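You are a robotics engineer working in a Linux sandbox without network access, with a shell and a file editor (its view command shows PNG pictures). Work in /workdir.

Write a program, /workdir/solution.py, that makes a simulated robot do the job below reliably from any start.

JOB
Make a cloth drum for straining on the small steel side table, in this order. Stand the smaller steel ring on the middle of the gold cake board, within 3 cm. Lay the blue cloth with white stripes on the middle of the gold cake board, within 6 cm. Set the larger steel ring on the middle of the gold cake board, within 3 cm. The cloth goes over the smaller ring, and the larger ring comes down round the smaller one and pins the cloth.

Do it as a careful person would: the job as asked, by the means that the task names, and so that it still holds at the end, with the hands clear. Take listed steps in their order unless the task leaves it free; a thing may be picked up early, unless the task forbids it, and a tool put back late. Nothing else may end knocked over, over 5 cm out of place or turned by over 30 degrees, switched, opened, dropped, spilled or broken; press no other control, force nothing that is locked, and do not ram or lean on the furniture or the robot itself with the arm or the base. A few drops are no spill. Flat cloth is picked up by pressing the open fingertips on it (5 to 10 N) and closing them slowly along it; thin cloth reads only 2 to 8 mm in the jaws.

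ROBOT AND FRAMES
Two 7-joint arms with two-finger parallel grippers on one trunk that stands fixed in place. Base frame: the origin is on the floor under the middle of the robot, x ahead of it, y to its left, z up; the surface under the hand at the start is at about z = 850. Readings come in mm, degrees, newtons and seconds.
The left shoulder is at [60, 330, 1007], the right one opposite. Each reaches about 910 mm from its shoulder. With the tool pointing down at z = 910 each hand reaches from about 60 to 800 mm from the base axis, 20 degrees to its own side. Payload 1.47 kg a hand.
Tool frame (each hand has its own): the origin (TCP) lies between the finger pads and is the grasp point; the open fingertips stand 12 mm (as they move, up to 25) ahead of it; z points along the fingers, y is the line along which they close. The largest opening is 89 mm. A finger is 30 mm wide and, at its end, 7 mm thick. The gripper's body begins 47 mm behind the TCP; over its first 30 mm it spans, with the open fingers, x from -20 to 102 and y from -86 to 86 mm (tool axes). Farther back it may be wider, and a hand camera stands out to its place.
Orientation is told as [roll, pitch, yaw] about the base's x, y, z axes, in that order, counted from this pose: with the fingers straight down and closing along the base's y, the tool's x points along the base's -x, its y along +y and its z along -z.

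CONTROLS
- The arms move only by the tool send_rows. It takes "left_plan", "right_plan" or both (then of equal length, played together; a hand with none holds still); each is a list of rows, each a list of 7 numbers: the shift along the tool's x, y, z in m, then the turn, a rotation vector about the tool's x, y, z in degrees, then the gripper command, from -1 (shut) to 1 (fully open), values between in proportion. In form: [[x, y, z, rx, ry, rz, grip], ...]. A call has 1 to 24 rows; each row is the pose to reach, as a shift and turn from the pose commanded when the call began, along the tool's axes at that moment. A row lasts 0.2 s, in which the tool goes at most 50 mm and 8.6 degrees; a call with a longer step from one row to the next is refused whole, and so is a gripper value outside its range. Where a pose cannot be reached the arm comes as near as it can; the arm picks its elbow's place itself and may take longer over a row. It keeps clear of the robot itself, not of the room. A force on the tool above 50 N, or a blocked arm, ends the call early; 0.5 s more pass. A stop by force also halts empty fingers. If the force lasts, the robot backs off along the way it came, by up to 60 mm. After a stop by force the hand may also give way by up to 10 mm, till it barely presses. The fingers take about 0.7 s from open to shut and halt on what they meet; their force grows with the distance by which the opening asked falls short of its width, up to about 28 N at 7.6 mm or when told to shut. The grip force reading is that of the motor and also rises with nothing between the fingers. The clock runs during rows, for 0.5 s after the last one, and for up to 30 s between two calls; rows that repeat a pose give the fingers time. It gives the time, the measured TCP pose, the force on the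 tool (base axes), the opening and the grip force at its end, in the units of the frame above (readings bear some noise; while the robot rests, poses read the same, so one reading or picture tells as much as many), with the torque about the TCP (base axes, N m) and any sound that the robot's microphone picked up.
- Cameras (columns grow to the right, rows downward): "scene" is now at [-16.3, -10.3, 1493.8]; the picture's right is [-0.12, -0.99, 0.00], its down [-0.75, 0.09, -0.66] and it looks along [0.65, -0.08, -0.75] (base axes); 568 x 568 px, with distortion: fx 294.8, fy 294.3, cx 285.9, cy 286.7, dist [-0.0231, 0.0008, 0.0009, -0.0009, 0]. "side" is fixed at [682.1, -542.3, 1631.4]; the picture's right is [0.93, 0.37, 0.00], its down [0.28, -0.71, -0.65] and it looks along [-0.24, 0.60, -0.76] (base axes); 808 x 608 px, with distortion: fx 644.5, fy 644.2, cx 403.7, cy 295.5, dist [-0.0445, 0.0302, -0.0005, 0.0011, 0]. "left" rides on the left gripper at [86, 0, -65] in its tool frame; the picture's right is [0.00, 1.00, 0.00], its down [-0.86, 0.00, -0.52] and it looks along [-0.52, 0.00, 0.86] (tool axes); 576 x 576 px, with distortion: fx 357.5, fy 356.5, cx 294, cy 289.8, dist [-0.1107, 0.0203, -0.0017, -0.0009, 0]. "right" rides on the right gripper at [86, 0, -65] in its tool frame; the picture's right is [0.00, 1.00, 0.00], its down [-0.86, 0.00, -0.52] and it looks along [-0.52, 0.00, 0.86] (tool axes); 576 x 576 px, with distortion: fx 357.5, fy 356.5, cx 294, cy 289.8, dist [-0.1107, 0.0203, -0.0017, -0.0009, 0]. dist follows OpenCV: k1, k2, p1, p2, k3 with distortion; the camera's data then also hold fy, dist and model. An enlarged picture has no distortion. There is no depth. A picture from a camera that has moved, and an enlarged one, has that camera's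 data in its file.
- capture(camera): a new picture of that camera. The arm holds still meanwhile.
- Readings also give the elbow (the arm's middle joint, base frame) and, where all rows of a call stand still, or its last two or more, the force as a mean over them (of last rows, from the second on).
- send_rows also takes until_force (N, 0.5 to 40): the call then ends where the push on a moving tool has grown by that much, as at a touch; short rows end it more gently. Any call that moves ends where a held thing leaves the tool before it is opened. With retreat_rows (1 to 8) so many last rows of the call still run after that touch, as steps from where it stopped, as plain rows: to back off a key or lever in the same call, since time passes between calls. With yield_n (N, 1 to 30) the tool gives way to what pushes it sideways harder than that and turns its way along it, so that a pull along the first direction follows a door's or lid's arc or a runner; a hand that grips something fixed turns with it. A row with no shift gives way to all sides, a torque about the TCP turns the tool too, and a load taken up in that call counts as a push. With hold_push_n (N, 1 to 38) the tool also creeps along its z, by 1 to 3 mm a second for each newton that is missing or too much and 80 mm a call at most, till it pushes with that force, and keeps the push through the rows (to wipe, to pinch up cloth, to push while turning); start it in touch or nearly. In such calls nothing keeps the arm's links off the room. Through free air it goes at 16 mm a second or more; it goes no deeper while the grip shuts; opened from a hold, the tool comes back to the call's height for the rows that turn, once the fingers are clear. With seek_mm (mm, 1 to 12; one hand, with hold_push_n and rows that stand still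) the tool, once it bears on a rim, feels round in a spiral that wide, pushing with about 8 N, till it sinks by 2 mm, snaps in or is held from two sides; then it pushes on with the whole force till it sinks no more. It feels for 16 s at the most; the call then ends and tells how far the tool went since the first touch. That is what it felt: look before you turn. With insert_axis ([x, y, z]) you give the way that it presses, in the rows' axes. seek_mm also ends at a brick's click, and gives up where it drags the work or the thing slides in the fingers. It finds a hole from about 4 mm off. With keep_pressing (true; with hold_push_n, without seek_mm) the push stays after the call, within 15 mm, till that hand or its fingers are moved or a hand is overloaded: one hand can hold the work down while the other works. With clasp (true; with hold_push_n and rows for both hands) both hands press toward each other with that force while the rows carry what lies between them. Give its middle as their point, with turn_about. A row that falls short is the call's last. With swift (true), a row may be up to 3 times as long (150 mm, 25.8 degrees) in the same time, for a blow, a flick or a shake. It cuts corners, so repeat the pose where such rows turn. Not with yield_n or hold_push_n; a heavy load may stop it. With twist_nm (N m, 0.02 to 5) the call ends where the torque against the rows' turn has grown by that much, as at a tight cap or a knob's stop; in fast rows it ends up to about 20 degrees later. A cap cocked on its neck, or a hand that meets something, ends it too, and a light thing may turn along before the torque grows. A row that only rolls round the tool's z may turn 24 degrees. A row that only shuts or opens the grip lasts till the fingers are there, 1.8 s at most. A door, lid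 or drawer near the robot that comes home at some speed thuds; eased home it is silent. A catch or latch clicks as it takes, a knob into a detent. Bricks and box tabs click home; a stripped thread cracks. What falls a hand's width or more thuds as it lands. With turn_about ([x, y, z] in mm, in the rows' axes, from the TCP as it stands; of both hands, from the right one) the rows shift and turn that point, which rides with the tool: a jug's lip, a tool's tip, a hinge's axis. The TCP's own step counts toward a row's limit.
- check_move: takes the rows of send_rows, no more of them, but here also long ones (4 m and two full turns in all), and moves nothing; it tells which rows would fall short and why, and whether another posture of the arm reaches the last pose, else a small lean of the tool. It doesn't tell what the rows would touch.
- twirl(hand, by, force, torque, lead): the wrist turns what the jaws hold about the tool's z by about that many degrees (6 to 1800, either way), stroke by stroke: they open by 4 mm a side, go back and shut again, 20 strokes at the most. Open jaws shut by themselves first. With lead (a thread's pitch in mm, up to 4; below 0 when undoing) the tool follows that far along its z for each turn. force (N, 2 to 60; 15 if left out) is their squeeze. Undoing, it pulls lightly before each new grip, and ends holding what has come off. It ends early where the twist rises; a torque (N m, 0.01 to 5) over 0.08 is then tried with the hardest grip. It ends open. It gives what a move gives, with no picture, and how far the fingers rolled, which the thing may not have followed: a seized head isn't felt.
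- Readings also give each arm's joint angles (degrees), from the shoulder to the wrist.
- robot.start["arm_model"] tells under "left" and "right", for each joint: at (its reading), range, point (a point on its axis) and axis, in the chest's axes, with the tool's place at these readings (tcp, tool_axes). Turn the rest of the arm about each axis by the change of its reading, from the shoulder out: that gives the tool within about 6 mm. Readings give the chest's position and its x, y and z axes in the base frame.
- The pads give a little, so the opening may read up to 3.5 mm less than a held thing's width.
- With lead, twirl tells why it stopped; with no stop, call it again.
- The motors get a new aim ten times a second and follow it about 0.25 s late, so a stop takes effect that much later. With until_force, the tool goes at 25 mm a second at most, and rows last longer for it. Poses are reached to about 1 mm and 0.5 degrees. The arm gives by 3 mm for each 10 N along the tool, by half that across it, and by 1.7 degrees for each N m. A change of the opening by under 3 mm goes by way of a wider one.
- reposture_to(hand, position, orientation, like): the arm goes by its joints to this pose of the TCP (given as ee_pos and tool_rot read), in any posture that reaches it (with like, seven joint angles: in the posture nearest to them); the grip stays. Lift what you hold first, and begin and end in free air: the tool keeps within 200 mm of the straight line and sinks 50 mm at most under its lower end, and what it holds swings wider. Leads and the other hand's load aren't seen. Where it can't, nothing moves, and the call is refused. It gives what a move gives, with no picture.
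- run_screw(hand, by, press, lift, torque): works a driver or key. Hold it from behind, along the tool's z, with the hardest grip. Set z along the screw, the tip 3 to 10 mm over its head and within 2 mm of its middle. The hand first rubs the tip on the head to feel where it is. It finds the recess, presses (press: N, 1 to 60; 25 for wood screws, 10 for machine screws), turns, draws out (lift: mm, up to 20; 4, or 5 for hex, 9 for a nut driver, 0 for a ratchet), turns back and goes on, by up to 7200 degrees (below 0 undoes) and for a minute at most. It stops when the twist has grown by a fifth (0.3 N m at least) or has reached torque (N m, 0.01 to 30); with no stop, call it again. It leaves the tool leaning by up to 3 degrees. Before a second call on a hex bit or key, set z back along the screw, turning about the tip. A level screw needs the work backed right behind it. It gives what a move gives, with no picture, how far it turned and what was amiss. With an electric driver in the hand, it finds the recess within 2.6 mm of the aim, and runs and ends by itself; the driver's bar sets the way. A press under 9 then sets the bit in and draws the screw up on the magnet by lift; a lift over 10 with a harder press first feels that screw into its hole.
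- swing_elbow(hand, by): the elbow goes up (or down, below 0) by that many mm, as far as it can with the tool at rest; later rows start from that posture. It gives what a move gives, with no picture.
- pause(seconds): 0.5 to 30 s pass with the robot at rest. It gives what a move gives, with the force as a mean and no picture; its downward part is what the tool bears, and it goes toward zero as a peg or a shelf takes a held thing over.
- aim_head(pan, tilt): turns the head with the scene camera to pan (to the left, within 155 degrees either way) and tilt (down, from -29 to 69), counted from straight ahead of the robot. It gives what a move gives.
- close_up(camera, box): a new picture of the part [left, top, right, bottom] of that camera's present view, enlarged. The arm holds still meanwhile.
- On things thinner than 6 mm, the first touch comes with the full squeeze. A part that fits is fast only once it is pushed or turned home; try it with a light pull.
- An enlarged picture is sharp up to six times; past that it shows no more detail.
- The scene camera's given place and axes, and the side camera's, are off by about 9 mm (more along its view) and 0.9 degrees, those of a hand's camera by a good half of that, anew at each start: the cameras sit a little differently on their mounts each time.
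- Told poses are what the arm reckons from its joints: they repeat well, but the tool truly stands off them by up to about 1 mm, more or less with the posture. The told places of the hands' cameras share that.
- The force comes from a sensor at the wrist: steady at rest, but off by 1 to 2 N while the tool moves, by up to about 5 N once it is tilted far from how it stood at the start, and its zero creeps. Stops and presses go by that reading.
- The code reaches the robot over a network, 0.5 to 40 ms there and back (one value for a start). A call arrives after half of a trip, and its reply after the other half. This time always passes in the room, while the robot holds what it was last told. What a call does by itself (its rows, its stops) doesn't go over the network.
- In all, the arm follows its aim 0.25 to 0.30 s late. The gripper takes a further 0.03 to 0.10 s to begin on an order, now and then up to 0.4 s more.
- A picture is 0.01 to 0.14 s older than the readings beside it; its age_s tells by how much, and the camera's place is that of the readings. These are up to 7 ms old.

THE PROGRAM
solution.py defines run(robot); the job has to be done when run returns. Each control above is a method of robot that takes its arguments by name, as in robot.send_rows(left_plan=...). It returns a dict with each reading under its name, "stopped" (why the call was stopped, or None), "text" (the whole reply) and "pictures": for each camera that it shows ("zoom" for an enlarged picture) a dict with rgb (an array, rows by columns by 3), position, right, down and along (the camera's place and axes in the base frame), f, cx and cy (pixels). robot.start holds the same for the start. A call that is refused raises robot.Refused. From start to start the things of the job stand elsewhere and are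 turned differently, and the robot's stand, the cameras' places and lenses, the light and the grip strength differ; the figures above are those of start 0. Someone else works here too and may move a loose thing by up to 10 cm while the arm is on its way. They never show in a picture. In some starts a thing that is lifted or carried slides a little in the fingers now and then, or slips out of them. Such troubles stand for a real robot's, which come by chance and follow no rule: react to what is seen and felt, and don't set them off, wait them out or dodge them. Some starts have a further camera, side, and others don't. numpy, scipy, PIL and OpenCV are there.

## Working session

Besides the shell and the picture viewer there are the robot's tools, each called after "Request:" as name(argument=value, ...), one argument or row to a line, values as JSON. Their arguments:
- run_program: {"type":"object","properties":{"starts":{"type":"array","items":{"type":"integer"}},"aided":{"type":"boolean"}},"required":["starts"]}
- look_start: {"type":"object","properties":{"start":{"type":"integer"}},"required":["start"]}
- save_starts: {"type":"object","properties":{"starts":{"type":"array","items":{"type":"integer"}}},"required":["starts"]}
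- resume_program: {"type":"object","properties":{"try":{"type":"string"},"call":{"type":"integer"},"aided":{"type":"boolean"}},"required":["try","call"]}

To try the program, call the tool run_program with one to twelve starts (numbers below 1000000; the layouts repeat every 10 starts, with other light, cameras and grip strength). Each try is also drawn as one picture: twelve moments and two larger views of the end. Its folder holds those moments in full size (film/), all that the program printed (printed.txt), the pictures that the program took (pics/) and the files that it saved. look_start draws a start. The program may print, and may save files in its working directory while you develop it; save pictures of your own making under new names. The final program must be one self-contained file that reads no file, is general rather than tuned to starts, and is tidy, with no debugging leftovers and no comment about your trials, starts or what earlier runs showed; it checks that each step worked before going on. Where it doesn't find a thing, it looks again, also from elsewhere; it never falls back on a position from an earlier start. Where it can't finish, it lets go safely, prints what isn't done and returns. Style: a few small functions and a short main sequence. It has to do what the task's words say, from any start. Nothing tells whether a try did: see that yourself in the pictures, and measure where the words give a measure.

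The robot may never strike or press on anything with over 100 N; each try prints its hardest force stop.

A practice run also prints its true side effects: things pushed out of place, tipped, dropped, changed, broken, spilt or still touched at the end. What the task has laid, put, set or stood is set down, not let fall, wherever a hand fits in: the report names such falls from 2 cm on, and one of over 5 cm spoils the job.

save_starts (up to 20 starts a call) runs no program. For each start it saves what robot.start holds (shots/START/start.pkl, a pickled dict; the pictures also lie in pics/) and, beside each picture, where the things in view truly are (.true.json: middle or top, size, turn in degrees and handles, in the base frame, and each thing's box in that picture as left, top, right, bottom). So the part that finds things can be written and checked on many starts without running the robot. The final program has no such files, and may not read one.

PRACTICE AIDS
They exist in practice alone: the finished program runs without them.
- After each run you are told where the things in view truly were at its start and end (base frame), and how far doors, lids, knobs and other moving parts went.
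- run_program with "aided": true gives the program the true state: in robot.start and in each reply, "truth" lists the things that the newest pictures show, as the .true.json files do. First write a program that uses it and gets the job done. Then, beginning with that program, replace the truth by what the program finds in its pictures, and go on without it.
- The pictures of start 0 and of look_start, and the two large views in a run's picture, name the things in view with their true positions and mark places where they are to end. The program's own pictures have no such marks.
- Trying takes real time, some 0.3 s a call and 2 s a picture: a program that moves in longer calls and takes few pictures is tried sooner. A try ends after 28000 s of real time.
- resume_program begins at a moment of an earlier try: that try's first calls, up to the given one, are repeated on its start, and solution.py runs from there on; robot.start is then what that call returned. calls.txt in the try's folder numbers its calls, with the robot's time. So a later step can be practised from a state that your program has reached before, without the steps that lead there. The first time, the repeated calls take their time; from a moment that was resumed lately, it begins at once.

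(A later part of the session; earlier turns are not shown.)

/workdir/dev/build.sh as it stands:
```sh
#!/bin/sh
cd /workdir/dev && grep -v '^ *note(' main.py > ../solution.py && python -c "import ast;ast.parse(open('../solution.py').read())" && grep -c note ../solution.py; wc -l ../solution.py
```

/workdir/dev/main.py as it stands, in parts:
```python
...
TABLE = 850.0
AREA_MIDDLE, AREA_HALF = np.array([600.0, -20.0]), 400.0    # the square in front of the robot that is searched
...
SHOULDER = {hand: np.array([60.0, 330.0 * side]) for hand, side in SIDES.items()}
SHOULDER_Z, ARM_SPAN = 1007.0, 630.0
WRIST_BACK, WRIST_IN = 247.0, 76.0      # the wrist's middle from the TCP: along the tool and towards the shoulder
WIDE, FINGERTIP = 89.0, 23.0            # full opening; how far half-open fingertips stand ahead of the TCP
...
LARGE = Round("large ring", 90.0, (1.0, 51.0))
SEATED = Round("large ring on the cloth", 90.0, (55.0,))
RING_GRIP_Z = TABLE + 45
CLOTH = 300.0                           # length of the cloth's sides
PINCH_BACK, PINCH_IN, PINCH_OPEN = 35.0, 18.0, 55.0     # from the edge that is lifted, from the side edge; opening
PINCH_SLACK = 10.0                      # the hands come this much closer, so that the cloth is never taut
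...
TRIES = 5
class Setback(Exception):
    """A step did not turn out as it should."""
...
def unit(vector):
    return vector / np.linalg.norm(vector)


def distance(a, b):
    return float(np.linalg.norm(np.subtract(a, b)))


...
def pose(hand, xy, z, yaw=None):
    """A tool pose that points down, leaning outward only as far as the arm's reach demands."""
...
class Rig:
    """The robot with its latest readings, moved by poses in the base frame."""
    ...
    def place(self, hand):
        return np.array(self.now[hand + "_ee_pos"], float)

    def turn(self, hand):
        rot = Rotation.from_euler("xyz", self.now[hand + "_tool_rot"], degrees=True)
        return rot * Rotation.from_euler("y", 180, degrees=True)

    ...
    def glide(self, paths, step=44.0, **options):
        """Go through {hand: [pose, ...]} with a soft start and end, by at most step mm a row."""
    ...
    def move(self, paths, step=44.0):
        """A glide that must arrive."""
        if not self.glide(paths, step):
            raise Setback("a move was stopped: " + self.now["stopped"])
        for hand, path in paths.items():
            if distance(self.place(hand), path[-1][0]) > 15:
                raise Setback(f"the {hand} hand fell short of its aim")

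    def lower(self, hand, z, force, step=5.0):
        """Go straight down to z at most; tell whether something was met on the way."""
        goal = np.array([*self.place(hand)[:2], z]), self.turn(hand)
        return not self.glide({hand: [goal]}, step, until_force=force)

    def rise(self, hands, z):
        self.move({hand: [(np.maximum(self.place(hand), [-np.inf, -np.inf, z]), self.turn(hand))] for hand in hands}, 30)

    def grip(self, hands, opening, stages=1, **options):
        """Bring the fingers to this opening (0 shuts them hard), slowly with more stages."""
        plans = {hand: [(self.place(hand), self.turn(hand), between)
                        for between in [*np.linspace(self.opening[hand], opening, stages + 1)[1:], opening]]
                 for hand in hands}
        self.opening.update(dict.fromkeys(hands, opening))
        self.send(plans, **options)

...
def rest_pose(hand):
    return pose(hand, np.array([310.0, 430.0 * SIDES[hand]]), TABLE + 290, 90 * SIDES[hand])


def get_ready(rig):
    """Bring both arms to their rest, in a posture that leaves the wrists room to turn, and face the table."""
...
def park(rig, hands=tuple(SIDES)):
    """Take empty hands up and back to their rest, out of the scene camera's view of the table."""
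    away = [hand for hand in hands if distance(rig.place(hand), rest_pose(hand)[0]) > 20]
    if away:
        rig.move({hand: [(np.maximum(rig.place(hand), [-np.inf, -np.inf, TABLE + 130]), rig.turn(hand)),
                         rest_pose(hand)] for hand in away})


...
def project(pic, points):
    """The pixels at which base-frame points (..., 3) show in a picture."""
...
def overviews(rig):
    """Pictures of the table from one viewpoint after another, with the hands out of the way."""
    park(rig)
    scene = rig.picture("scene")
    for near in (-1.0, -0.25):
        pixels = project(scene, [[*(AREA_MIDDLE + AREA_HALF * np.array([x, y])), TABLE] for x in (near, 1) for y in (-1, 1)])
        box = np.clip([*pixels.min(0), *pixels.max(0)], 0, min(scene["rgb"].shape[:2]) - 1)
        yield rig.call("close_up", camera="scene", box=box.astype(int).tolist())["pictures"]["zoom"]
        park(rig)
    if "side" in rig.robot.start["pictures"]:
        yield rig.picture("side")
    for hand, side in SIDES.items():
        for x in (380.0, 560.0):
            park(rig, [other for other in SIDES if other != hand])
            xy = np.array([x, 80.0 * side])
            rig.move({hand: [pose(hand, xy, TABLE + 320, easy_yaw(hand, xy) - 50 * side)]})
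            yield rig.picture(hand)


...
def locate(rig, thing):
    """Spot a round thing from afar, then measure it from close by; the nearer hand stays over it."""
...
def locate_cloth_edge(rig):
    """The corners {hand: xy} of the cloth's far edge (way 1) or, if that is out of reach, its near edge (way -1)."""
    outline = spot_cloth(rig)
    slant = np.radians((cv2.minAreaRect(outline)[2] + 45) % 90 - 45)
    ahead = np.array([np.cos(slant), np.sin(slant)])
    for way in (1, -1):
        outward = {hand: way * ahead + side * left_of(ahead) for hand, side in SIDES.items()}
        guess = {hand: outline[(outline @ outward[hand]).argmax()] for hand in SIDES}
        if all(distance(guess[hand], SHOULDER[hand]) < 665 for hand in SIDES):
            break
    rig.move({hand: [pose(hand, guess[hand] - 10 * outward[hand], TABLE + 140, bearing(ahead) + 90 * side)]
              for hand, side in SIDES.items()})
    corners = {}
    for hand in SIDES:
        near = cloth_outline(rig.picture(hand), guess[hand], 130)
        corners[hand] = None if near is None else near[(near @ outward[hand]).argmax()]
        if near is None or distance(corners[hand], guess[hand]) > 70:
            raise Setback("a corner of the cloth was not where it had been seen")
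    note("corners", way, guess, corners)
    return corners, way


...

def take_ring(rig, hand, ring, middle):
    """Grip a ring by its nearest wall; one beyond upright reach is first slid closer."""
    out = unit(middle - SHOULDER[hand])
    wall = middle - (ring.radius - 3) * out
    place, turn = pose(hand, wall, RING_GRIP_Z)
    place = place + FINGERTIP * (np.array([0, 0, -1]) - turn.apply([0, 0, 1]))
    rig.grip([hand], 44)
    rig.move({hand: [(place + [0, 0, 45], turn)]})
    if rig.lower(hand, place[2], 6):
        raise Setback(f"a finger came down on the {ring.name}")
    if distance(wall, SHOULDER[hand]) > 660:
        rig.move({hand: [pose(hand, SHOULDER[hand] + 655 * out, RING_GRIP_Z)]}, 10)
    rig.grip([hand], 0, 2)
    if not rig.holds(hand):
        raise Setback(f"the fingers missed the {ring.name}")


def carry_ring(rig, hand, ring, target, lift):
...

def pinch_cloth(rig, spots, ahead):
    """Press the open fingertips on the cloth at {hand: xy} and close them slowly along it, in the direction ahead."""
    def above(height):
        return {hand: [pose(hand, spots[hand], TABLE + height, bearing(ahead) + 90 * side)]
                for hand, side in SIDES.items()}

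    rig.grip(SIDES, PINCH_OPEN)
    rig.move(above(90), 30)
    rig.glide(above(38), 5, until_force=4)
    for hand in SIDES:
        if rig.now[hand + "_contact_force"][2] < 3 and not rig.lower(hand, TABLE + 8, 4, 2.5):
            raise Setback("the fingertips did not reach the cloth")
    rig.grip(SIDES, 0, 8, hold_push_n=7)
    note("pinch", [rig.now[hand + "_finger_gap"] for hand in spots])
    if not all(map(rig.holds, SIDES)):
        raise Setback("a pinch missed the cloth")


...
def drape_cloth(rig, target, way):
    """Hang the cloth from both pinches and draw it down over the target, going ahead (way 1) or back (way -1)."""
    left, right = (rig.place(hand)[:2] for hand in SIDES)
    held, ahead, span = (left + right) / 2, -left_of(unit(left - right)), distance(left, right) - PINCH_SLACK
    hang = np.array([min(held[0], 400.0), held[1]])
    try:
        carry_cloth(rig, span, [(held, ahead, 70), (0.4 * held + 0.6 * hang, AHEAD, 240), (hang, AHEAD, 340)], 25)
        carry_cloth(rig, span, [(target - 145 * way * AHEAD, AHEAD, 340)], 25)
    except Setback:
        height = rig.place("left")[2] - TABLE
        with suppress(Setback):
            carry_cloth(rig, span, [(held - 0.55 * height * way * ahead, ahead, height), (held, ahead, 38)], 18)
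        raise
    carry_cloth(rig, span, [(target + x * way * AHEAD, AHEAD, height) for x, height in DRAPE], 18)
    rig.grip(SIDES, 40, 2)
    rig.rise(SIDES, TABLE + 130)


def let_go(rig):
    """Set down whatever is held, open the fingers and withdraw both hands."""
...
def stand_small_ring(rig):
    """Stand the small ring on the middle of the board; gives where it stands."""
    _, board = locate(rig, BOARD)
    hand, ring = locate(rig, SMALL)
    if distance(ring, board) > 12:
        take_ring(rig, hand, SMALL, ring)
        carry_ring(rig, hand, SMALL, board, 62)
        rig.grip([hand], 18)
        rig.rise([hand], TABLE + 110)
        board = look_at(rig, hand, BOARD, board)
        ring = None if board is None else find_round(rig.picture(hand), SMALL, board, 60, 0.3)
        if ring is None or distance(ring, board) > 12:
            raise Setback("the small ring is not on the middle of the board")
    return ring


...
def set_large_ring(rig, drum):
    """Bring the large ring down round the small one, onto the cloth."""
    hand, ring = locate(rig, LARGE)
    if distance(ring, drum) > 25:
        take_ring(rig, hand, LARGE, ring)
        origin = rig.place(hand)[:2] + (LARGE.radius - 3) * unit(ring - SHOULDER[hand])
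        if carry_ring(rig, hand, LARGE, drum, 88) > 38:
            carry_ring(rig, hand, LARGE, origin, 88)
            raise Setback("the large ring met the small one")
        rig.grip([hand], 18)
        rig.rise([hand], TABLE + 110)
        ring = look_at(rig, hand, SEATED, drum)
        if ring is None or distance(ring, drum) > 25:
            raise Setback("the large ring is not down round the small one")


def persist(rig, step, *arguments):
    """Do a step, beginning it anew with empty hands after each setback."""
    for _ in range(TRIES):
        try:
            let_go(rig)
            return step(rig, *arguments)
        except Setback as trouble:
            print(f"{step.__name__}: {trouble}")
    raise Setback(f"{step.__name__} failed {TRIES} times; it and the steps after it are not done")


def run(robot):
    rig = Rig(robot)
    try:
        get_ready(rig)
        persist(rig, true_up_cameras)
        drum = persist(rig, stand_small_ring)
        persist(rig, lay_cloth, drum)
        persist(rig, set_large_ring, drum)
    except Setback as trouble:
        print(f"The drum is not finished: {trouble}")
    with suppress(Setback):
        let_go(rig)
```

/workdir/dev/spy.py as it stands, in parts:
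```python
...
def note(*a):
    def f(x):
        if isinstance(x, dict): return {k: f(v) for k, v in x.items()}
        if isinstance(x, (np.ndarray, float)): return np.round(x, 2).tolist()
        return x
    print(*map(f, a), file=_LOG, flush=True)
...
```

Request:
run_program(
  starts=[70,71,72,73,74,75],
  aided=true,
)

```text
start 70: the program ran to its end; ended at 187 s after 94 calls; force stops 0; side effects: none; picture: runs/021_start70/film.png
truly, at the start (base frame, mm): second smallest mousse ring middle [680.0, 130.0, 875.0], turned -90.0 degrees; gold cake board face top [465.0, 131.0, 853.0], turned 16.0 degrees; dish cloth middle [451.0, -176.0, 851.0], its own corners [[290.0, -23.0, 851.0], [298.0, -326.0, 851.0], [602.0, -323.0, 851.0], [594.0, -21.0, 851.0]], 100% lying open; largest mousse ring middle [757.0, -65.0, 875.0], turned 106.0 degrees; gold cake board middle [465.0, 131.0, 851.0], turned 16.0 degrees
truly, at the end (base frame, mm): second smallest mousse ring middle [468.0, 131.0, 878.0], turned -96.0 degrees; gold cake board face top [465.0, 131.0, 853.0], turned 16.0 degrees; dish cloth middle [480.0, 147.0, 869.0], its own corners [[369.0, 294.0, 851.0], [343.0, 49.0, 851.0], [553.0, -8.0, 851.0], [549.0, 273.0, 853.0]], 60% lying open; largest mousse ring middle [472.0, 133.0, 881.0], turned 134.0 degrees; griddle dial middle [256.0, 632.0, 817.0], turned to 0.0 degrees (shut 0.0, open 260.0); gold cake board middle [465.0, 131.0, 851.0], turned 16.0 degrees
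truly, parts that move: griddle dial turns from 0 (shut) to 260 (open) degrees: 0 at the start, 0 to 0 on the way, 0 at the end
lay_cloth: forced loss

start 71: the program ran to its end; ended at 187 s after 95 calls; force stops 0; side effects: none; picture: runs/021_start71/film.png
truly, at the start (base frame, mm): second smallest mousse ring middle [723.0, 57.0, 875.0], turned 99.0 degrees; gold cake board face top [462.0, 90.0, 853.0], turned -158.0 degrees; dish cloth middle [501.0, -226.0, 851.0], its own corners [[340.0, -73.0, 851.0], [348.0, -376.0, 851.0], [652.0, -373.0, 851.0], [644.0, -71.0, 851.0]], 100% lying open; largest mousse ring middle [860.0, -157.0, 875.0], turned -144.0 degrees; gold cake board middle [462.0, 90.0, 851.0], turned -158.0 degrees
truly, at the end (base frame, mm): second smallest mousse ring middle [463.0, 89.0, 878.0], turned 89.0 degrees; gold cake board face top [462.0, 90.0, 853.0], turned -158.0 degrees; dish cloth middle [450.0, 97.0, 869.0], its own corners [[358.0, 246.0, 851.0], [357.0, -41.0, 851.0], [568.0, -21.0, 851.0], [569.0, 225.0, 851.0]], 62% lying open; largest mousse ring middle [460.0, 92.0, 880.0], turned -104.0 degrees; griddle dial middle [307.0, 581.0, 817.0], turned to 0.0 degrees (shut 0.0, open 260.0)
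truly, parts that move: griddle dial turns from 0 (shut) to 260 (open) degrees: 0 at the start, 0 to 0 on the way, 0 at the end
lay_cloth: forced loss

start 72: the program ran to its end; ended at 187 s after 95 calls; force stops 0; side effects: none; picture: runs/021_start72/film.png
truly, at the start (base frame, mm): second smallest mousse ring middle [623.0, 127.0, 875.0], turned -73.0 degrees; gold cake board face top [375.0, 125.0, 853.0], turned 175.0 degrees; dish cloth middle [451.0, -176.0, 851.0], its own corners [[290.0, -23.0, 851.0], [298.0, -326.0, 851.0], [602.0, -323.0, 851.0], [594.0, -21.0, 851.0]], 100% lying open; largest mousse ring middle [795.0, -180.0, 875.0], turned -171.0 degrees; griddle dial middle [257.0, 631.0, 817.0], turned to 0.0 degrees (shut 0.0, open 260.0); gold cake board middle [375.0, 125.0, 851.0], turned 175.0 degrees
truly, at the end (base frame, mm): second smallest mousse ring middle [376.0, 123.0, 878.0], turned -89.0 degrees; gold cake board face top [375.0, 125.0, 853.0], turned 175.0 degrees; dish cloth middle [367.0, 124.0, 869.0], its own corners [[253.0, 269.0, 853.0], [248.0, 3.0, 853.0], [444.0, 3.0, 851.0], [479.0, 251.0, 851.0]], 61% lying open; largest mousse ring middle [374.0, 127.0, 880.0], turned -124.0 degrees; griddle dial middle [257.0, 631.0, 817.0], turned to 0.0 degrees (shut 0.0, open 260.0); gold cake board middle [375.0, 125.0, 851.0], turned 175.0 degrees
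truly, parts that move: griddle dial turns from 0 (shut) to 260 (open) degrees: 0 at the start, 0 to 0 on the way, 0 at the end
lay_cloth: forced loss

start 73: the program ran to its end; ended at 222 s after 104 calls; force stops 0; side effects: none; picture: runs/021_start73/film.png
truly, at the start (base frame, mm): second smallest mousse ring middle [686.0, 78.0, 875.0], turned -74.0 degrees; gold cake board face top [406.0, 144.0, 853.0], turned 74.0 degrees; dish cloth middle [451.0, -176.0, 851.0], its own corners [[290.0, -23.0, 851.0], [298.0, -326.0, 851.0], [602.0, -323.0, 851.0], [594.0, -21.0, 851.0]], 100% lying open; largest mousse ring middle [748.0, -232.0, 875.0], turned -140.0 degrees; gold cake board middle [406.0, 144.0, 851.0], turned 74.0 degrees
truly, at the end (base frame, mm): second smallest mousse ring middle [410.0, 143.0, 878.0], turned -80.0 degrees; gold cake board face top [406.0, 144.0, 853.0], turned 74.0 degrees; dish cloth middle [414.0, 145.0, 868.0], its own corners [[294.0, 283.0, 851.0], [298.0, 14.0, 854.0], [505.0, 4.0, 851.0], [485.0, 284.0, 851.0]], 60% lying open; largest mousse ring middle [408.0, 145.0, 880.0], turned -94.0 degrees; griddle dial middle [257.0, 631.0, 817.0], turned to 0.0 degrees (shut 0.0, open 260.0); gold cake board middle [406.0, 144.0, 851.0], turned 74.0 degrees
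truly, parts that move: griddle dial turns from 0 (shut) to 260 (open) degrees: 0 at the start, 0 to 0 on the way, 0 at the end
lay_cloth: forced loss
set_large_ring: the fingers missed the large ring

start 74: the program ran to its end; ended at 184 s after 113 calls; force stops 0; side effects: none; picture: runs/021_start74/film.png
truly, at the start (base frame, mm): second smallest mousse ring middle [675.0, 108.0, 875.0], turned -110.0 degrees; gold cake board face top [362.0, 134.0, 853.0], turned -91.0 degrees; dish cloth middle [451.0, -176.0, 851.0], its own corners [[290.0, -23.0, 851.0], [298.0, -326.0, 851.0], [602.0, -323.0, 851.0], [594.0, -21.0, 851.0]], 100% lying open; largest mousse ring middle [773.0, -104.0, 875.0], turned 31.0 degrees; gold cake board middle [362.0, 134.0, 851.0], turned -91.0 degrees
truly, at the end (base frame, mm): second smallest mousse ring middle [365.0, 135.0, 878.0], turned -124.0 degrees; gold cake board face top [362.0, 134.0, 853.0], turned -91.0 degrees; dish cloth middle [484.0, -259.0, 860.0], its own corners [[429.0, -97.0, 851.0], [445.0, -376.0, 846.0], [587.0, -316.0, 851.0], [516.0, -192.0, 858.0]], 40% lying open; largest mousse ring middle [773.0, -104.0, 875.0], turned 31.0 degrees; griddle dial middle [257.0, 631.0, 817.0], turned to 0.0 degrees (shut 0.0, open 260.0); gold cake board middle [362.0, 134.0, 851.0], turned -91.0 degrees
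truly, parts that move: griddle dial turns from 0 (shut) to 260 (open) degrees: 0 at the start, 0 to 0 on the way, 0 at the end
lay_cloth: forced loss
lay_cloth: the cloth was nowhere seen spread out
lay_cloth: the cloth was nowhere seen spread out
lay_cloth: the cloth was nowhere seen spread out
lay_cloth: the cloth was nowhere seen spread out
The drum is not finished: lay_cloth failed 5 times; it and the steps after it are not done

start 75: the program ran to its end; ended at 195 s after 95 calls; force stops 0; side effects: none; picture: runs/021_start75/film.png
truly, at the start (base frame, mm): second smallest mousse ring middle [585.0, 65.0, 875.0], turned 179.0 degrees; gold cake board face top [348.0, 130.0, 853.0], turned -95.0 degrees; dish cloth middle [401.0, -176.0, 851.0], its own corners [[240.0, -23.0, 851.0], [248.0, -326.0, 851.0], [552.0, -323.0, 851.0], [544.0, -21.0, 851.0]], 100% lying open; largest mousse ring middle [816.0, -219.0, 875.0], turned -131.0 degrees; gold cake board middle [348.0, 130.0, 851.0], turned -95.0 degrees
truly, at the end (base frame, mm): second smallest mousse ring middle [349.0, 130.0, 878.0], turned 170.0 degrees; gold cake board face top [348.0, 130.0, 853.0], turned -95.0 degrees; dish cloth middle [372.0, 141.0, 869.0], its own corners [[241.0, 268.0, 851.0], [259.0, 25.0, 852.0], [428.0, 1.0, 851.0], [431.0, 277.0, 852.0]], 58% lying open; largest mousse ring middle [347.0, 132.0, 880.0], turned -81.0 degrees; griddle dial middle [207.0, 631.0, 817.0], turned to 0.0 degrees (shut 0.0, open 260.0); gold cake board middle [348.0, 130.0, 851.0], turned -95.0 degrees
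truly, parts that move: griddle dial turns from 0 (shut) to 260 (open) degrees: 0 at the start, 0 to 0 on the way, 0 at the end
lay_cloth: forced loss
```

```bash
cd /workdir/dev && cp good_v4.py ../solution.py; for d in ../runs/021_*; do echo $d $(grep -E "^(FORCED|laid|survey|pinch|bears)" $d/log.txt | head -14 | cut -c1-60 | tr '\n' ';'); done
```

```text
../runs/021_start70 bears 2.4 6.1 [-0.5, 0.2, 0.3];survey 1.03;pinch [7.5, 8.5];FORCED left 0.0;survey 0.93;pinch [3.1, 8.5];laid [1.42, 14.47] 118.0 0.68;bears 5.7 5.4 [-0.1, 0.0, 0.1];
../runs/021_start71 bears 2.8 5.3 [0.1, -0.4, -0.1];survey 1.01;pinch [6.7, 7.6];FORCED right 0.0;survey 0.97;pinch [2.5, 2.5];laid [4.0, 7.0] 128.0 0.74;bears 6.7 4.8 [0.3, 0.0, -0.5];
../runs/021_start72 bears 2.8 4.8 [-0.1, 0.7, 0.0];survey 0.99;pinch [8.0, 2.4];FORCED left 0.45;survey 0.81;pinch [4.8, 2.4];laid [-3.97, -8.93] 120.38 0.69;bears 5.5 6.0 [-0.4, -0.2, -0.3];
../runs/021_start73 bears 3.4 5.1 [0.0, 0.3, -0.1];survey 1.02;pinch [8.0, 8.0];FORCED right 0.45;survey 0.65;pinch [8.0, 2.4];laid [-7.14, -1.86] 113.78 0.71;bears 4.4 4.0 [0.3, 0.4, -0.6];
../runs/021_start74 bears 3.2 6.0 [0.0, 0.4, 0.6];survey 1.0;pinch [6.0, 8.0];FORCED left 1.0;survey 0.41;survey 0.41;survey 0.39;survey 0.29;survey 0.07;survey 0.41;survey 0.4;survey 0.41;survey 0.41;survey 0.39;
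../runs/021_start75 bears 2.9 5.9 [-0.3, 0.4, 0.4];survey 0.97;pinch [7.3, 8.2];FORCED right 0.0;survey 0.85;pinch [7.3, 6.3];laid [10.0, 8.0] 98.83 0.68;bears 6.0 5.6 [0.5, 0.6, 0.0];
```

```bash
cd /workdir/dev && python - <<'E'
s = open('main.py').read()
def rep(a, b):
    global s
    assert s.count(a) == 1, (a, s.count(a))
    s = s.replace(a, b)
i = s.index('def persist(')
s = s[:i] + '''def persist(rig, step, *arguments):
    """Do a step, beginning it anew with empty hands after each setback."""
    for _ in range(TRIES):
        try:
            let_go(rig)
            return step(rig, *arguments)
        except Setback as trouble:
            print(f"{step.__name__}: {trouble}")
    raise Setback(f"{step.__name__} failed {TRIES} times")


def run(robot):
    rig = Rig(robot)
    to_do = ["standing the small ring on the board", "laying the cloth", "setting the large ring", "clearing the hands"]
    try:
        get_ready(rig)
        persist(rig, true_up_cameras)
        drum = persist(rig, stand_small_ring)
        to_do.pop(0)
        persist(rig, lay_cloth, drum)
        to_do.pop(0)
        persist(rig, set_large_ring, drum)
        to_do.pop(0)
        persist(rig, park)
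        to_do.pop(0)
    except Setback as trouble:
        with suppress(Setback):
            let_go(rig)
            to_do.pop()
        print(f"{trouble}. Not done: {', '.join(to_do)}.")
'''
# a plain main sequence: the hands are cleared in every case
i = s.index('def run(')
s = s[:i] + '''def run(robot):
    rig = Rig(robot)
    to_do = ["stand the small ring on the board", "lay the cloth over it", "set the large ring round it"]
    try:
        get_ready(rig)
        persist(rig, true_up_cameras)
        drum = persist(rig, stand_small_ring)
        to_do.pop(0)
        persist(rig, lay_cloth, drum)
        to_do.pop(0)
        persist(rig, set_large_ring, drum)
    except Setback as trouble:
        print(f"Not done: {', '.join(to_do)} ({trouble})")
    try:
        let_go(rig)
    except Setback as trouble:
        print(f"Not done: take the hands clear ({trouble})")
'''
rep('''RING_GRIP_Z = TABLE + 45
''', '''RING_GRIP_Z = TABLE + 45
RING_OPEN, RING_RELEASE = 44.0, 18.0    # openings to come down over a ring's wall and to leave it
''')
rep('rig.grip([hand], 44)', 'rig.grip([hand], RING_OPEN)')
rep('''        rig.grip([hand], 18)
        rig.rise([hand], TABLE + 110)
        board =''', '''        leave_ring(rig, hand)
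        board =''')
rep('''        rig.grip([hand], 18)
        rig.rise([hand], TABLE + 110)
        ring =''', '''        leave_ring(rig, hand)
        ring =''')
rep('''def pinch_cloth(''', '''def leave_ring(rig, hand):
    rig.grip([hand], RING_RELEASE)
    rig.rise([hand], TABLE + 110)


def pinch_cloth(''')
rep('''def take_ring(rig, hand, ring, middle):
    """Grip a ring by its nearest wall; one beyond upright reach is first slid closer."""''', '''def take_ring(rig, hand, ring, middle):
    """Grip a ring by its nearest wall, first sliding it closer if it is beyond upright reach; gives its middle."""''')
rep('''    if distance(wall, SHOULDER[hand]) > 660:
        rig.move({hand: [pose(hand, SHOULDER[hand] + 655 * out, RING_GRIP_Z)]}, 10)''', '''    if distance(wall, SHOULDER[hand]) > UPRIGHT_REACH:
        rig.move({hand: [pose(hand, SHOULDER[hand] + (UPRIGHT_REACH - 5) * out, RING_GRIP_Z)]}, 10)''')
rep('''        raise Setback(f"the fingers missed the {ring.name}")
''', '''        raise Setback(f"the fingers missed the {ring.name}")
    return rig.place(hand)[:2] + ring.radius * out
''')
rep('''        take_ring(rig, hand, LARGE, ring)
        origin = rig.place(hand)[:2] + (LARGE.radius - 3) * unit(ring - SHOULDER[hand])
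''', '''        origin = take_ring(rig, hand, LARGE, ring)
''')
rep('SHOULDER[hand]) < 665 for', 'SHOULDER[hand]) < UPRIGHT_REACH + 5 for')
rep('''SHOULDER_Z, ARM_SPAN = 1007.0, 630.0
''', '''SHOULDER_Z, ARM_SPAN = 1007.0, 630.0    # the shoulders' height; from shoulder to wrist with the elbow still bent
UPRIGHT_REACH = 660.0                   # how far from its shoulder a hand works on the table without leaning
''')
rep('''    """Hang the cloth from both pinches and draw it down over the target, going ahead (way 1) or back (way -1)."""''',
'''    """Hang the cloth from both pinches and draw it down over the target, going ahead (way 1) or back (way -1).

    If a corner is lost on the way there, the cloth is laid back where it was taken.
    """''')
rep('''    def rise(self, hands, z):
        self.move({hand: [(np.maximum(self.place(hand), [-np.inf, -np.inf, z]), self.turn(hand))] for hand in hands}, 30)
''', '''    def raised(self, hand, z):
        """The hand's present pose, lifted to z if it is lower."""
        return np.maximum(self.place(hand), [-np.inf, -np.inf, z]), self.turn(hand)

    def rise(self, hands, z):
        self.move({hand: [self.raised(hand, z)] for hand in hands}, 30)
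''')
rep('''        rig.move({hand: [(np.maximum(rig.place(hand), [-np.inf, -np.inf, TABLE + 130]), rig.turn(hand)),
                         rest_pose(hand)] for hand in away})''', '''        rig.move({hand: [rig.raised(hand, TABLE + 130), rest_pose(hand)] for hand in away})''')
rep('''        pixels = project(scene, [[*(AREA_MIDDLE + AREA_HALF * np.array([x, y])), TABLE] for x in (near, 1) for y in (-1, 1)])
''', '''        corners = AREA_MIDDLE + AREA_HALF * np.array([[x, y] for x in (near, 1) for y in (-1, 1)])
        pixels = project(scene, [[*corner, TABLE] for corner in corners])
''')
open('main.py','w').write(s)
E
./build.sh; awk 'length > 120 {print FILENAME": "FNR}' ../solution.py; sed -n '1,36p;255,520p' ../solution.py
```

```text
0
528 ../solution.py
"""Make a cloth drum: small ring on the cake board, cloth over it, large ring down round both.

Lengths are in mm and angles in degrees, in the robot's base frame.
"""
from collections import namedtuple
from contextlib import suppress

import cv2
import numpy as np
from scipy.spatial.transform import Rotation

TABLE = 850.0
AREA_MIDDLE, AREA_HALF = np.array([600.0, -20.0]), 400.0    # the square in front of the robot that is searched
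SIDES = {"left": 1, "right": -1}
SHOULDER = {hand: np.array([60.0, 330.0 * side]) for hand, side in SIDES.items()}
SHOULDER_Z, ARM_SPAN = 1007.0, 630.0    # the shoulders' height; from shoulder to wrist with the elbow still bent
UPRIGHT_REACH = 660.0                   # how far from its shoulder a hand works on the table without leaning
WRIST_BACK, WRIST_IN = 247.0, 76.0      # the wrist's middle from the TCP: along the tool and towards the shoulder
WIDE, FINGERTIP = 89.0, 23.0            # full opening; how far half-open fingertips stand ahead of the TCP

Round = namedtuple("Round", "name radius edges")    # edges: heights of its circular edges over the table
BOARD = Round("cake board", 115.0, (2.0,))
SMALL = Round("small ring", 60.0, (1.0, 51.0))
LARGE = Round("large ring", 90.0, (1.0, 51.0))
SEATED = Round("large ring on the cloth", 90.0, (55.0,))
RING_GRIP_Z = TABLE + 45
RING_OPEN, RING_RELEASE = 44.0, 18.0    # openings to come down over a ring's wall and to leave it
CLOTH = 300.0                           # length of the cloth's sides
PINCH_BACK, PINCH_IN, PINCH_OPEN = 35.0, 18.0, 55.0     # from the edge that is lifted, from the side edge; opening
PINCH_SLACK = 10.0                      # the hands come this much closer, so that the cloth is never taut
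DRAPE = ((-135, 275), (-50, 215), (28, 140), (78, 80), (93, 38))    # the pinches' way: past the ring's middle, height
AHEAD = np.array([1.0, 0.0])
TRIES = 5


class Setback(Exception):
    count, labels, stats, _ = cv2.connectedComponentsWithStats(mask)
    areas = stats[1:, cv2.CC_STAT_AREA]
    if count < 2 or areas.max() < 600:
        return None
    return cv2.convexHull(xy[labels == 1 + areas.argmax()].astype(np.float32))[:, 0]


def overviews(rig):
    """Pictures of the table from one viewpoint after another, with the hands out of the way."""
    park(rig)
    scene = rig.picture("scene")
    for near in (-1.0, -0.25):
        corners = AREA_MIDDLE + AREA_HALF * np.array([[x, y] for x in (near, 1) for y in (-1, 1)])
        pixels = project(scene, [[*corner, TABLE] for corner in corners])
        box = np.clip([*pixels.min(0), *pixels.max(0)], 0, min(scene["rgb"].shape[:2]) - 1)
        yield rig.call("close_up", camera="scene", box=box.astype(int).tolist())["pictures"]["zoom"]
        park(rig)
    if "side" in rig.robot.start["pictures"]:
        yield rig.picture("side")
    for hand, side in SIDES.items():
        for x in (380.0, 560.0):
            park(rig, [other for other in SIDES if other != hand])
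            xy = np.array([x, 80.0 * side])
            rig.move({hand: [pose(hand, xy, TABLE + 320, easy_yaw(hand, xy) - 50 * side)]})
            yield rig.picture(hand)


def nearer_hand(xy):
    return min(SIDES, key=lambda hand: distance(xy, SHOULDER[hand]))


def look_at(rig, hand, thing, guess, yaw=None):
    """Hover over a round thing and measure its middle with that hand's camera; None if it isn't there."""
    if thing in (SMALL, LARGE):
        hover = pose(hand, guess - thing.radius * unit(guess - SHOULDER[hand]), TABLE + 170)
    else:
        hover = pose(hand, guess, TABLE + 210, yaw)
    rig.move({hand: [hover]})
    return find_round(rig.picture(hand), thing, guess, 130, 0.33)


def locate(rig, thing):
    """Spot a round thing from afar, then measure it from close by; the nearer hand stays over it."""
    for pic in overviews(rig):
        guess = find_round(pic, thing, AREA_MIDDLE, AREA_HALF, 0.15)
        for _ in range(3):
            if guess is None:
                break
            hand = nearer_hand(guess)
            park(rig, [other for other in SIDES if other != hand])
            found = look_at(rig, hand, thing, guess)
            if found is not None and distance(found, guess) < 45:
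                return hand, found
            guess = found
    raise Setback(f"the {thing.name} was not found")


def spot_cloth(rig):
    """The outline of the cloth from the first viewpoint that shows it spread out."""
    for pic in overviews(rig):
        outline = cloth_outline(pic, AREA_MIDDLE, AREA_HALF + 50)
        if outline is not None and cv2.contourArea(outline) > 0.6 * CLOTH ** 2:
            return outline
    raise Setback("the cloth was nowhere seen spread out")


def locate_cloth_edge(rig):
    """The corners {hand: xy} of the cloth's far edge (way 1) or, if that is out of reach, its near edge (way -1)."""
    outline = spot_cloth(rig)
    slant = np.radians((cv2.minAreaRect(outline)[2] + 45) % 90 - 45)
    ahead = np.array([np.cos(slant), np.sin(slant)])
    for way in (1, -1):
        outward = {hand: way * ahead + side * left_of(ahead) for hand, side in SIDES.items()}
        guess = {hand: outline[(outline @ outward[hand]).argmax()] for hand in SIDES}
        if all(distance(guess[hand], SHOULDER[hand]) < UPRIGHT_REACH + 5 for hand in SIDES):
            break
    rig.move({hand: [pose(hand, guess[hand] - 10 * outward[hand], TABLE + 140, bearing(ahead) + 90 * side)]
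              for hand, side in SIDES.items()})
    corners = {}
    for hand in SIDES:
        near = cloth_outline(rig.picture(hand), guess[hand], 130)
        corners[hand] = None if near is None else near[(near @ outward[hand]).argmax()]
        if near is None or distance(corners[hand], guess[hand]) > 70:
            raise Setback("a corner of the cloth was not where it had been seen")
    return corners, way


# ---------------------------------------------------------------- handling

def take_ring(rig, hand, ring, middle):
    """Grip a ring by its nearest wall, first sliding it closer if it is beyond upright reach; gives its middle."""
    out = unit(middle - SHOULDER[hand])
    wall = middle - (ring.radius - 3) * out
    place, turn = pose(hand, wall, RING_GRIP_Z)
    place = place + FINGERTIP * (np.array([0, 0, -1]) - turn.apply([0, 0, 1]))
    rig.grip([hand], RING_OPEN)
    rig.move({hand: [(place + [0, 0, 45], turn)]})
    if rig.lower(hand, place[2], 6):
        raise Setback(f"a finger came down on the {ring.name}")
    if distance(wall, SHOULDER[hand]) > UPRIGHT_REACH:
        rig.move({hand: [pose(hand, SHOULDER[hand] + (UPRIGHT_REACH - 5) * out, RING_GRIP_Z)]}, 10)
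    rig.grip([hand], 0, 2)
    if not rig.holds(hand):
        raise Setback(f"the fingers missed the {ring.name}")
    return rig.place(hand)[:2] + ring.radius * out


def carry_ring(rig, hand, ring, target, lift):
    """Carry the held ring at this height to the target and lower it till it bears; gives how high the hand stayed."""
    wall = target - (ring.radius - 3) * unit(target - SHOULDER[hand])
    rig.rise([hand], RING_GRIP_Z + lift)
    rig.move({hand: [pose(hand, wall, RING_GRIP_Z + lift)]}, 30)
    rig.lower(hand, RING_GRIP_Z - 5, 6, 4)
    if not rig.holds(hand):
        raise Setback(f"the {ring.name} slipped out of the fingers")
    return rig.place(hand)[2] - RING_GRIP_Z


def leave_ring(rig, hand):
    rig.grip([hand], RING_RELEASE)
    rig.rise([hand], TABLE + 110)


def pinch_cloth(rig, spots, ahead):
    """Press the open fingertips on the cloth at {hand: xy} and close them slowly along it, in the direction ahead."""
    def above(height):
        return {hand: [pose(hand, spots[hand], TABLE + height, bearing(ahead) + 90 * side)]
                for hand, side in SIDES.items()}

    rig.grip(SIDES, PINCH_OPEN)
    rig.move(above(90), 30)
    rig.glide(above(38), 5, until_force=4)
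    for hand in SIDES:
        if rig.now[hand + "_contact_force"][2] < 3 and not rig.lower(hand, TABLE + 8, 4, 2.5):
            raise Setback("the fingertips did not reach the cloth")
    rig.grip(SIDES, 0, 8, hold_push_n=7)
    if not all(map(rig.holds, SIDES)):
        raise Setback("a pinch missed the cloth")


def carry_cloth(rig, span, stations, step):
    """Move both pinches, span apart, through stations (their middle, the direction ahead, height over the table)."""
    rig.move({hand: [pose(hand, middle + side * span / 2 * left_of(ahead), TABLE + height, bearing(ahead) + 90 * side)
                     for middle, ahead, height in stations] for hand, side in SIDES.items()}, step)
    if not all(map(rig.holds, SIDES)):
        raise Setback("the cloth slipped out of the fingers")


def drape_cloth(rig, target, way):
    """Hang the cloth from both pinches and draw it down over the target, going ahead (way 1) or back (way -1).

    If a corner is lost on the way there, the cloth is laid back where it was taken.
    """
    left, right = (rig.place(hand)[:2] for hand in SIDES)
    held, ahead, span = (left + right) / 2, -left_of(unit(left - right)), distance(left, right) - PINCH_SLACK
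    hang = np.array([min(held[0], 400.0), held[1]])
    try:
        carry_cloth(rig, span, [(held, ahead, 70), (0.4 * held + 0.6 * hang, AHEAD, 240), (hang, AHEAD, 340)], 25)
        carry_cloth(rig, span, [(target - 145 * way * AHEAD, AHEAD, 340)], 25)
    except Setback:
        height = rig.place("left")[2] - TABLE
        with suppress(Setback):
            carry_cloth(rig, span, [(held - 0.55 * height * way * ahead, ahead, height), (held, ahead, 38)], 18)
        raise
    carry_cloth(rig, span, [(target + x * way * AHEAD, AHEAD, height) for x, height in DRAPE], 18)
    rig.grip(SIDES, 40, 2)
    rig.rise(SIDES, TABLE + 130)


def let_go(rig):
    """Set down whatever is held, open the fingers and withdraw both hands."""
    for hand in filter(rig.holds, SIDES):
        rig.lower(hand, TABLE + 35, 4)
    shut = [hand for hand in SIDES if rig.opening[hand] == 0]
    if shut:
        rig.grip(shut, 24)
    park(rig)


# ---------------------------------------------------------------- the steps

def true_up_cameras(rig):
    """Measure how each hand camera sits on its mount, from views of the board at opposite turns of the hand."""
    _, guess = locate(rig, BOARD)
    park(rig, ["right"])
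    sights = []
    for hand, extra in (("left", 0), ("left", 120), ("right", 0)):
        if hand == "right":
            rig.move({"left": [pose("left", guess, TABLE + 210)]})
            park(rig, ["left"])
        found = look_at(rig, hand, BOARD, guess, easy_yaw(hand, guess) + extra)
        if found is None:
            raise Setback("the cake board was lost from view")
        sights.append((found, rig.turn(hand).as_matrix()[:2, :2]))
    (first, axes_first), (second, axes_second), (third, axes_third) = sights
    left = np.linalg.solve(axes_first - axes_second, second - first)
    right = np.linalg.solve(axes_third, first + axes_first @ left - third)
    if max(np.linalg.norm(left), np.linalg.norm(right)) > 18:
        raise Setback("the cake board moved while it was measured")
    rig.camera_shift = {"left": np.append(left, 0.0), "right": np.append(right, 0.0)}


def stand_small_ring(rig):
    """Stand the small ring on the middle of the board; gives where it stands."""
    _, board = locate(rig, BOARD)
    hand, ring = locate(rig, SMALL)
    if distance(ring, board) > 12:
        take_ring(rig, hand, SMALL, ring)
        carry_ring(rig, hand, SMALL, board, 62)
        leave_ring(rig, hand)
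        board = look_at(rig, hand, BOARD, board)
        ring = None if board is None else find_round(rig.picture(hand), SMALL, board, 60, 0.3)
        if ring is None or distance(ring, board) > 12:
            raise Setback("the small ring is not on the middle of the board")
    return ring


def lay_cloth(rig, drum):
    """Lift the cloth by two corners and lay it over the small ring."""
    corners, way = locate_cloth_edge(rig)
    ahead = -left_of(unit(corners["left"] - corners["right"]))
    pinch_cloth(rig, {hand: corners[hand] - way * PINCH_BACK * ahead - side * PINCH_IN * left_of(ahead)
                      for hand, side in SIDES.items()}, ahead)
    drape_cloth(rig, drum, way)
    park(rig, ["right"])
    rig.move({"left": [pose("left", drum - [0, 35], TABLE + 340, 90)]})
    outline = cloth_outline(rig.picture("left"), drum, 260)
    if (outline is None or distance(cv2.minAreaRect(outline)[0], drum) > 50
            or cv2.pointPolygonTest(outline, drum.tolist(), True) < SMALL.radius + 12):
        raise Setback("the cloth does not lie evenly over the small ring")


def set_large_ring(rig, drum):
    """Bring the large ring down round the small one, onto the cloth."""
    hand, ring = locate(rig, LARGE)
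    if distance(ring, drum) > 25:
        origin = take_ring(rig, hand, LARGE, ring)
        if carry_ring(rig, hand, LARGE, drum, 88) > 38:
            carry_ring(rig, hand, LARGE, origin, 88)
            raise Setback("the large ring met the small one")
        leave_ring(rig, hand)
        ring = look_at(rig, hand, SEATED, drum)
        if ring is None or distance(ring, drum) > 25:
            raise Setback("the large ring is not down round the small one")


def persist(rig, step, *arguments):
    """Do a step, beginning it anew with empty hands after each setback."""
    for _ in range(TRIES):
        try:
            let_go(rig)
            return step(rig, *arguments)
        except Setback as trouble:
            print(f"{step.__name__}: {trouble}")
    raise Setback(f"{step.__name__} failed {TRIES} times")


def run(robot):
    rig = Rig(robot)
    to_do = ["stand the small ring on the board", "lay the cloth over it", "set the large ring round it"]
    try:
        get_ready(rig)
        persist(rig, true_up_cameras)
        drum = persist(rig, stand_small_ring)
        to_do.pop(0)
        persist(rig, lay_cloth, drum)
```

```bash
cd /workdir/dev && cp ../solution.py good_v5.py && python - <<'E'
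import glob,re,json,numpy as np
for d in sorted(glob.glob('../runs/*/log.txt')):
    L=open(d).read()
    for name in ('large','small'):
        P=[np.array(json.loads(m)) for m in re.findall(r"~ %s -> (\[.*?\])"%name,L)]
        for a,b in zip(P,P[1:]):
            if a[2]==875 and b[2]==875 and np.linalg.norm(a-b)>25:
                sh=[np.array([60,330]),np.array([60,-330])]
                ra,rb=[min(np.linalg.norm(p[:2]-s) for s in sh) for p in (a,b)]
                v=b-a
                if not (rb<ra and abs((ra-rb)-np.linalg.norm(v))<4): print(d.split('/')[2],name,a[:2],b[:2],'moved',int(np.linalg.norm(v)),'R',int(ra),'->',int(rb))
E
```

```text
006_start6 small [629. 114.] [655. 168.] moved 59 R 608 -> 616
007_start10 small [680. 130.] [672.  78.] moved 52 R 651 -> 661
007_start13 large [ 748. -232.] [ 807. -201.] moved 66 R 694 -> 758
007_start4 large [ 773. -104.] [ 740. -144.] moved 51 R 747 -> 704
007_start7 small [749.  80.] [701.  45.] moved 59 R 732 -> 701
012_start22 small [623. 127.] [606. 206.] moved 80 R 598 -> 559
012_start27 small [749.  80.] [790. 120.] moved 57 R 732 -> 759
012_start27 small [790. 120.] [820. 150.] moved 42 R 759 -> 781
012_start31 small [723.  57.] [809.  60.] moved 86 R 717 -> 796
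016_start55 large [ 816. -219.] [ 795. -166.] moved 57 R 764 -> 753
016_start55 large [ 795. -166.] [ 780. -128.] moved 40 R 753 -> 747
016_start56 small [629. 114.] [574.  66.] moved 73 R 608 -> 577
018_start62 small [623. 127.] [685. 152.] moved 66 R 598 -> 649
021_start73 large [ 748. -232.] [ 690. -207.] moved 63 R 694 -> 641
```

```bash
cd /workdir/dev && cat > x9.py <<'E'

_true_up = true_up_cameras
def true_up_cameras(rig):
    _true_up(rig)
    hand, middle = locate(rig, LARGE)
    out = unit(middle - SHOULDER[hand])
    def at(m):
        place, turn = pose(hand, m - 87 * out, RING_GRIP_Z)
        return place + FINGERTIP * (np.array([0, 0, -1]) - turn.apply([0, 0, 1])), turn
    rig.grip([hand], RING_OPEN)
    p, t = at(middle)
    rig.move({hand: [(p + [0, 0, 45], t)]}); rig.lower(hand, p[2], 6)
    rig.glide({hand: [at(middle + k * out) for k in (30, 60, 90, 115)]}, 8, until_force=10)
    rig.move({hand: [at(middle + 97 * out)]}, 8)
    park(rig)
    note("FORCED pushed")
E
cat main.py spy.py x9.py > ../solution.py
```

```text
(no output)
```

Request:
run_program(
  starts=[77,81,76],
  aided=true,
)

```text
start 77: the program ran to its end; ended at 187 s after 88 calls; force stops 0; side effects: none; picture: runs/022_start77/film.png
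truly, at the start (base frame, mm): second smallest mousse ring middle [749.0, 80.0, 875.0], turned -53.0 degrees; gold cake board face top [480.0, 80.0, 853.0], turned -90.0 degrees; dish cloth middle [501.0, -226.0, 851.0], its own corners [[340.0, -73.0, 851.0], [348.0, -376.0, 851.0], [652.0, -373.0, 851.0], [644.0, -71.0, 851.0]], 100% lying open; largest mousse ring middle [864.0, -226.0, 875.0], turned 166.0 degrees; gold cake board middle [480.0, 80.0, 851.0], turned -90.0 degrees
truly, at the end (base frame, mm): second smallest mousse ring middle [482.0, 80.0, 878.0], turned -64.0 degrees; gold cake board face top [480.0, 80.0, 853.0], turned -90.0 degrees; dish cloth middle [476.0, 82.0, 869.0], its own corners [[369.0, 228.0, 851.0], [391.0, -59.0, 851.0], [610.0, -24.0, 851.0], [554.0, 211.0, 851.0]], 61% lying open; largest mousse ring middle [482.0, 81.0, 880.0], turned -155.0 degrees; griddle dial middle [307.0, 581.0, 817.0], turned to 0.0 degrees (shut 0.0, open 260.0)
truly, parts that move: griddle dial turns from 0 (shut) to 260 (open) degrees: 0 at the start, 0 to 0 on the way, 0 at the end

start 81: the program ran to its end; ended at 182 s after 88 calls; force stops 0; side effects: none; picture: runs/022_start81/film.png
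truly, at the start (base frame, mm): second smallest mousse ring middle [723.0, 57.0, 875.0], turned 99.0 degrees; gold cake board face top [462.0, 90.0, 853.0], turned -158.0 degrees; dish cloth middle [501.0, -226.0, 851.0], its own corners [[340.0, -73.0, 851.0], [348.0, -376.0, 851.0], [652.0, -373.0, 851.0], [644.0, -71.0, 851.0]], 100% lying open; largest mousse ring middle [860.0, -157.0, 875.0], turned -144.0 degrees; gold cake board middle [462.0, 90.0, 851.0], turned -158.0 degrees
truly, at the end (base frame, mm): second smallest mousse ring middle [462.0, 89.0, 878.0], turned 89.0 degrees; gold cake board face top [462.0, 90.0, 853.0], turned -158.0 degrees; dish cloth middle [459.0, 95.0, 868.0], its own corners [[350.0, 238.0, 855.0], [347.0, -42.0, 853.0], [575.0, -37.0, 851.0], [569.0, 235.0, 851.0]], 68% lying open; largest mousse ring middle [463.0, 93.0, 880.0], turned -109.0 degrees; griddle dial middle [307.0, 581.0, 817.0], turned to 0.0 degrees (shut 0.0, open 260.0)
truly, parts that move: griddle dial turns from 0 (shut) to 260 (open) degrees: 0 at the start, 0 to 0 on the way, 0 at the end

start 76: the program ran to its end; ended at 189 s after 96 calls; force stops 4, the hardest at 66 N; side effects: largest mousse ring was let fall 4 cm into its place; picture: runs/022_start76/film.png
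truly, at the start (base frame, mm): second smallest mousse ring middle [629.0, 114.0, 875.0], turned 88.0 degrees; gold cake board face top [389.0, 145.0, 853.0], turned -146.0 degrees; dish cloth middle [451.0, -176.0, 851.0], its own corners [[290.0, -23.0, 851.0], [298.0, -326.0, 851.0], [602.0, -323.0, 851.0], [594.0, -21.0, 851.0]], 100% lying open; largest mousse ring middle [853.0, -77.0, 875.0], turned 153.0 degrees; gold cake board middle [389.0, 145.0, 851.0], turned -146.0 degrees
truly, at the end (base frame, mm): second smallest mousse ring middle [629.0, 114.0, 875.0], turned 88.0 degrees; gold cake board face top [389.0, 145.0, 853.0], turned -146.0 degrees; dish cloth middle [451.0, -176.0, 851.0], its own corners [[290.0, -23.0, 851.0], [298.0, -326.0, 851.0], [602.0, -323.0, 851.0], [594.0, -21.0, 851.0]], 100% lying open; largest mousse ring middle [889.0, -55.0, 875.0], turned 143.0 degrees; griddle dial middle [257.0, 631.0, 817.0], turned to 0.0 degrees (shut 0.0, open 260.0); gold cake board middle [389.0, 145.0, 851.0], turned -146.0 degrees
truly, parts that move: griddle dial turns from 0 (shut) to 260 (open) degrees: 0 at the start, 0 to 0 on the way, 0 at the end
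true_up_cameras: a move was stopped: stopped in row 5 (right hand): the force on the tool passed its limit at 63 N (the readings are from after the stop); the commanded pose is now the measured one
true_up_cameras: the right hand fell short of its aim
true_up_cameras: a move was stopped: stopped in row 6 (right hand): the force on the tool passed its limit at 64 N (the readings are from after the stop); the commanded pose is now the measured one
true_up_cameras: a move was stopped: stopped in row 5 (right hand): the force on the tool passed its limit at 63 N (the readings are from after the stop); the commanded pose is now the measured one
true_up_cameras: a move was stopped: stopped in row 5 (right hand): the force on the tool passed its limit at 66 N (the readings are from after the stop); the commanded pose is now the measured one
Not done: stand the small ring on the board, lay the cloth over it, set the large ring round it (true_up_cameras failed 5 times)
Not done: take the hands clear (the right hand fell short of its aim)
```

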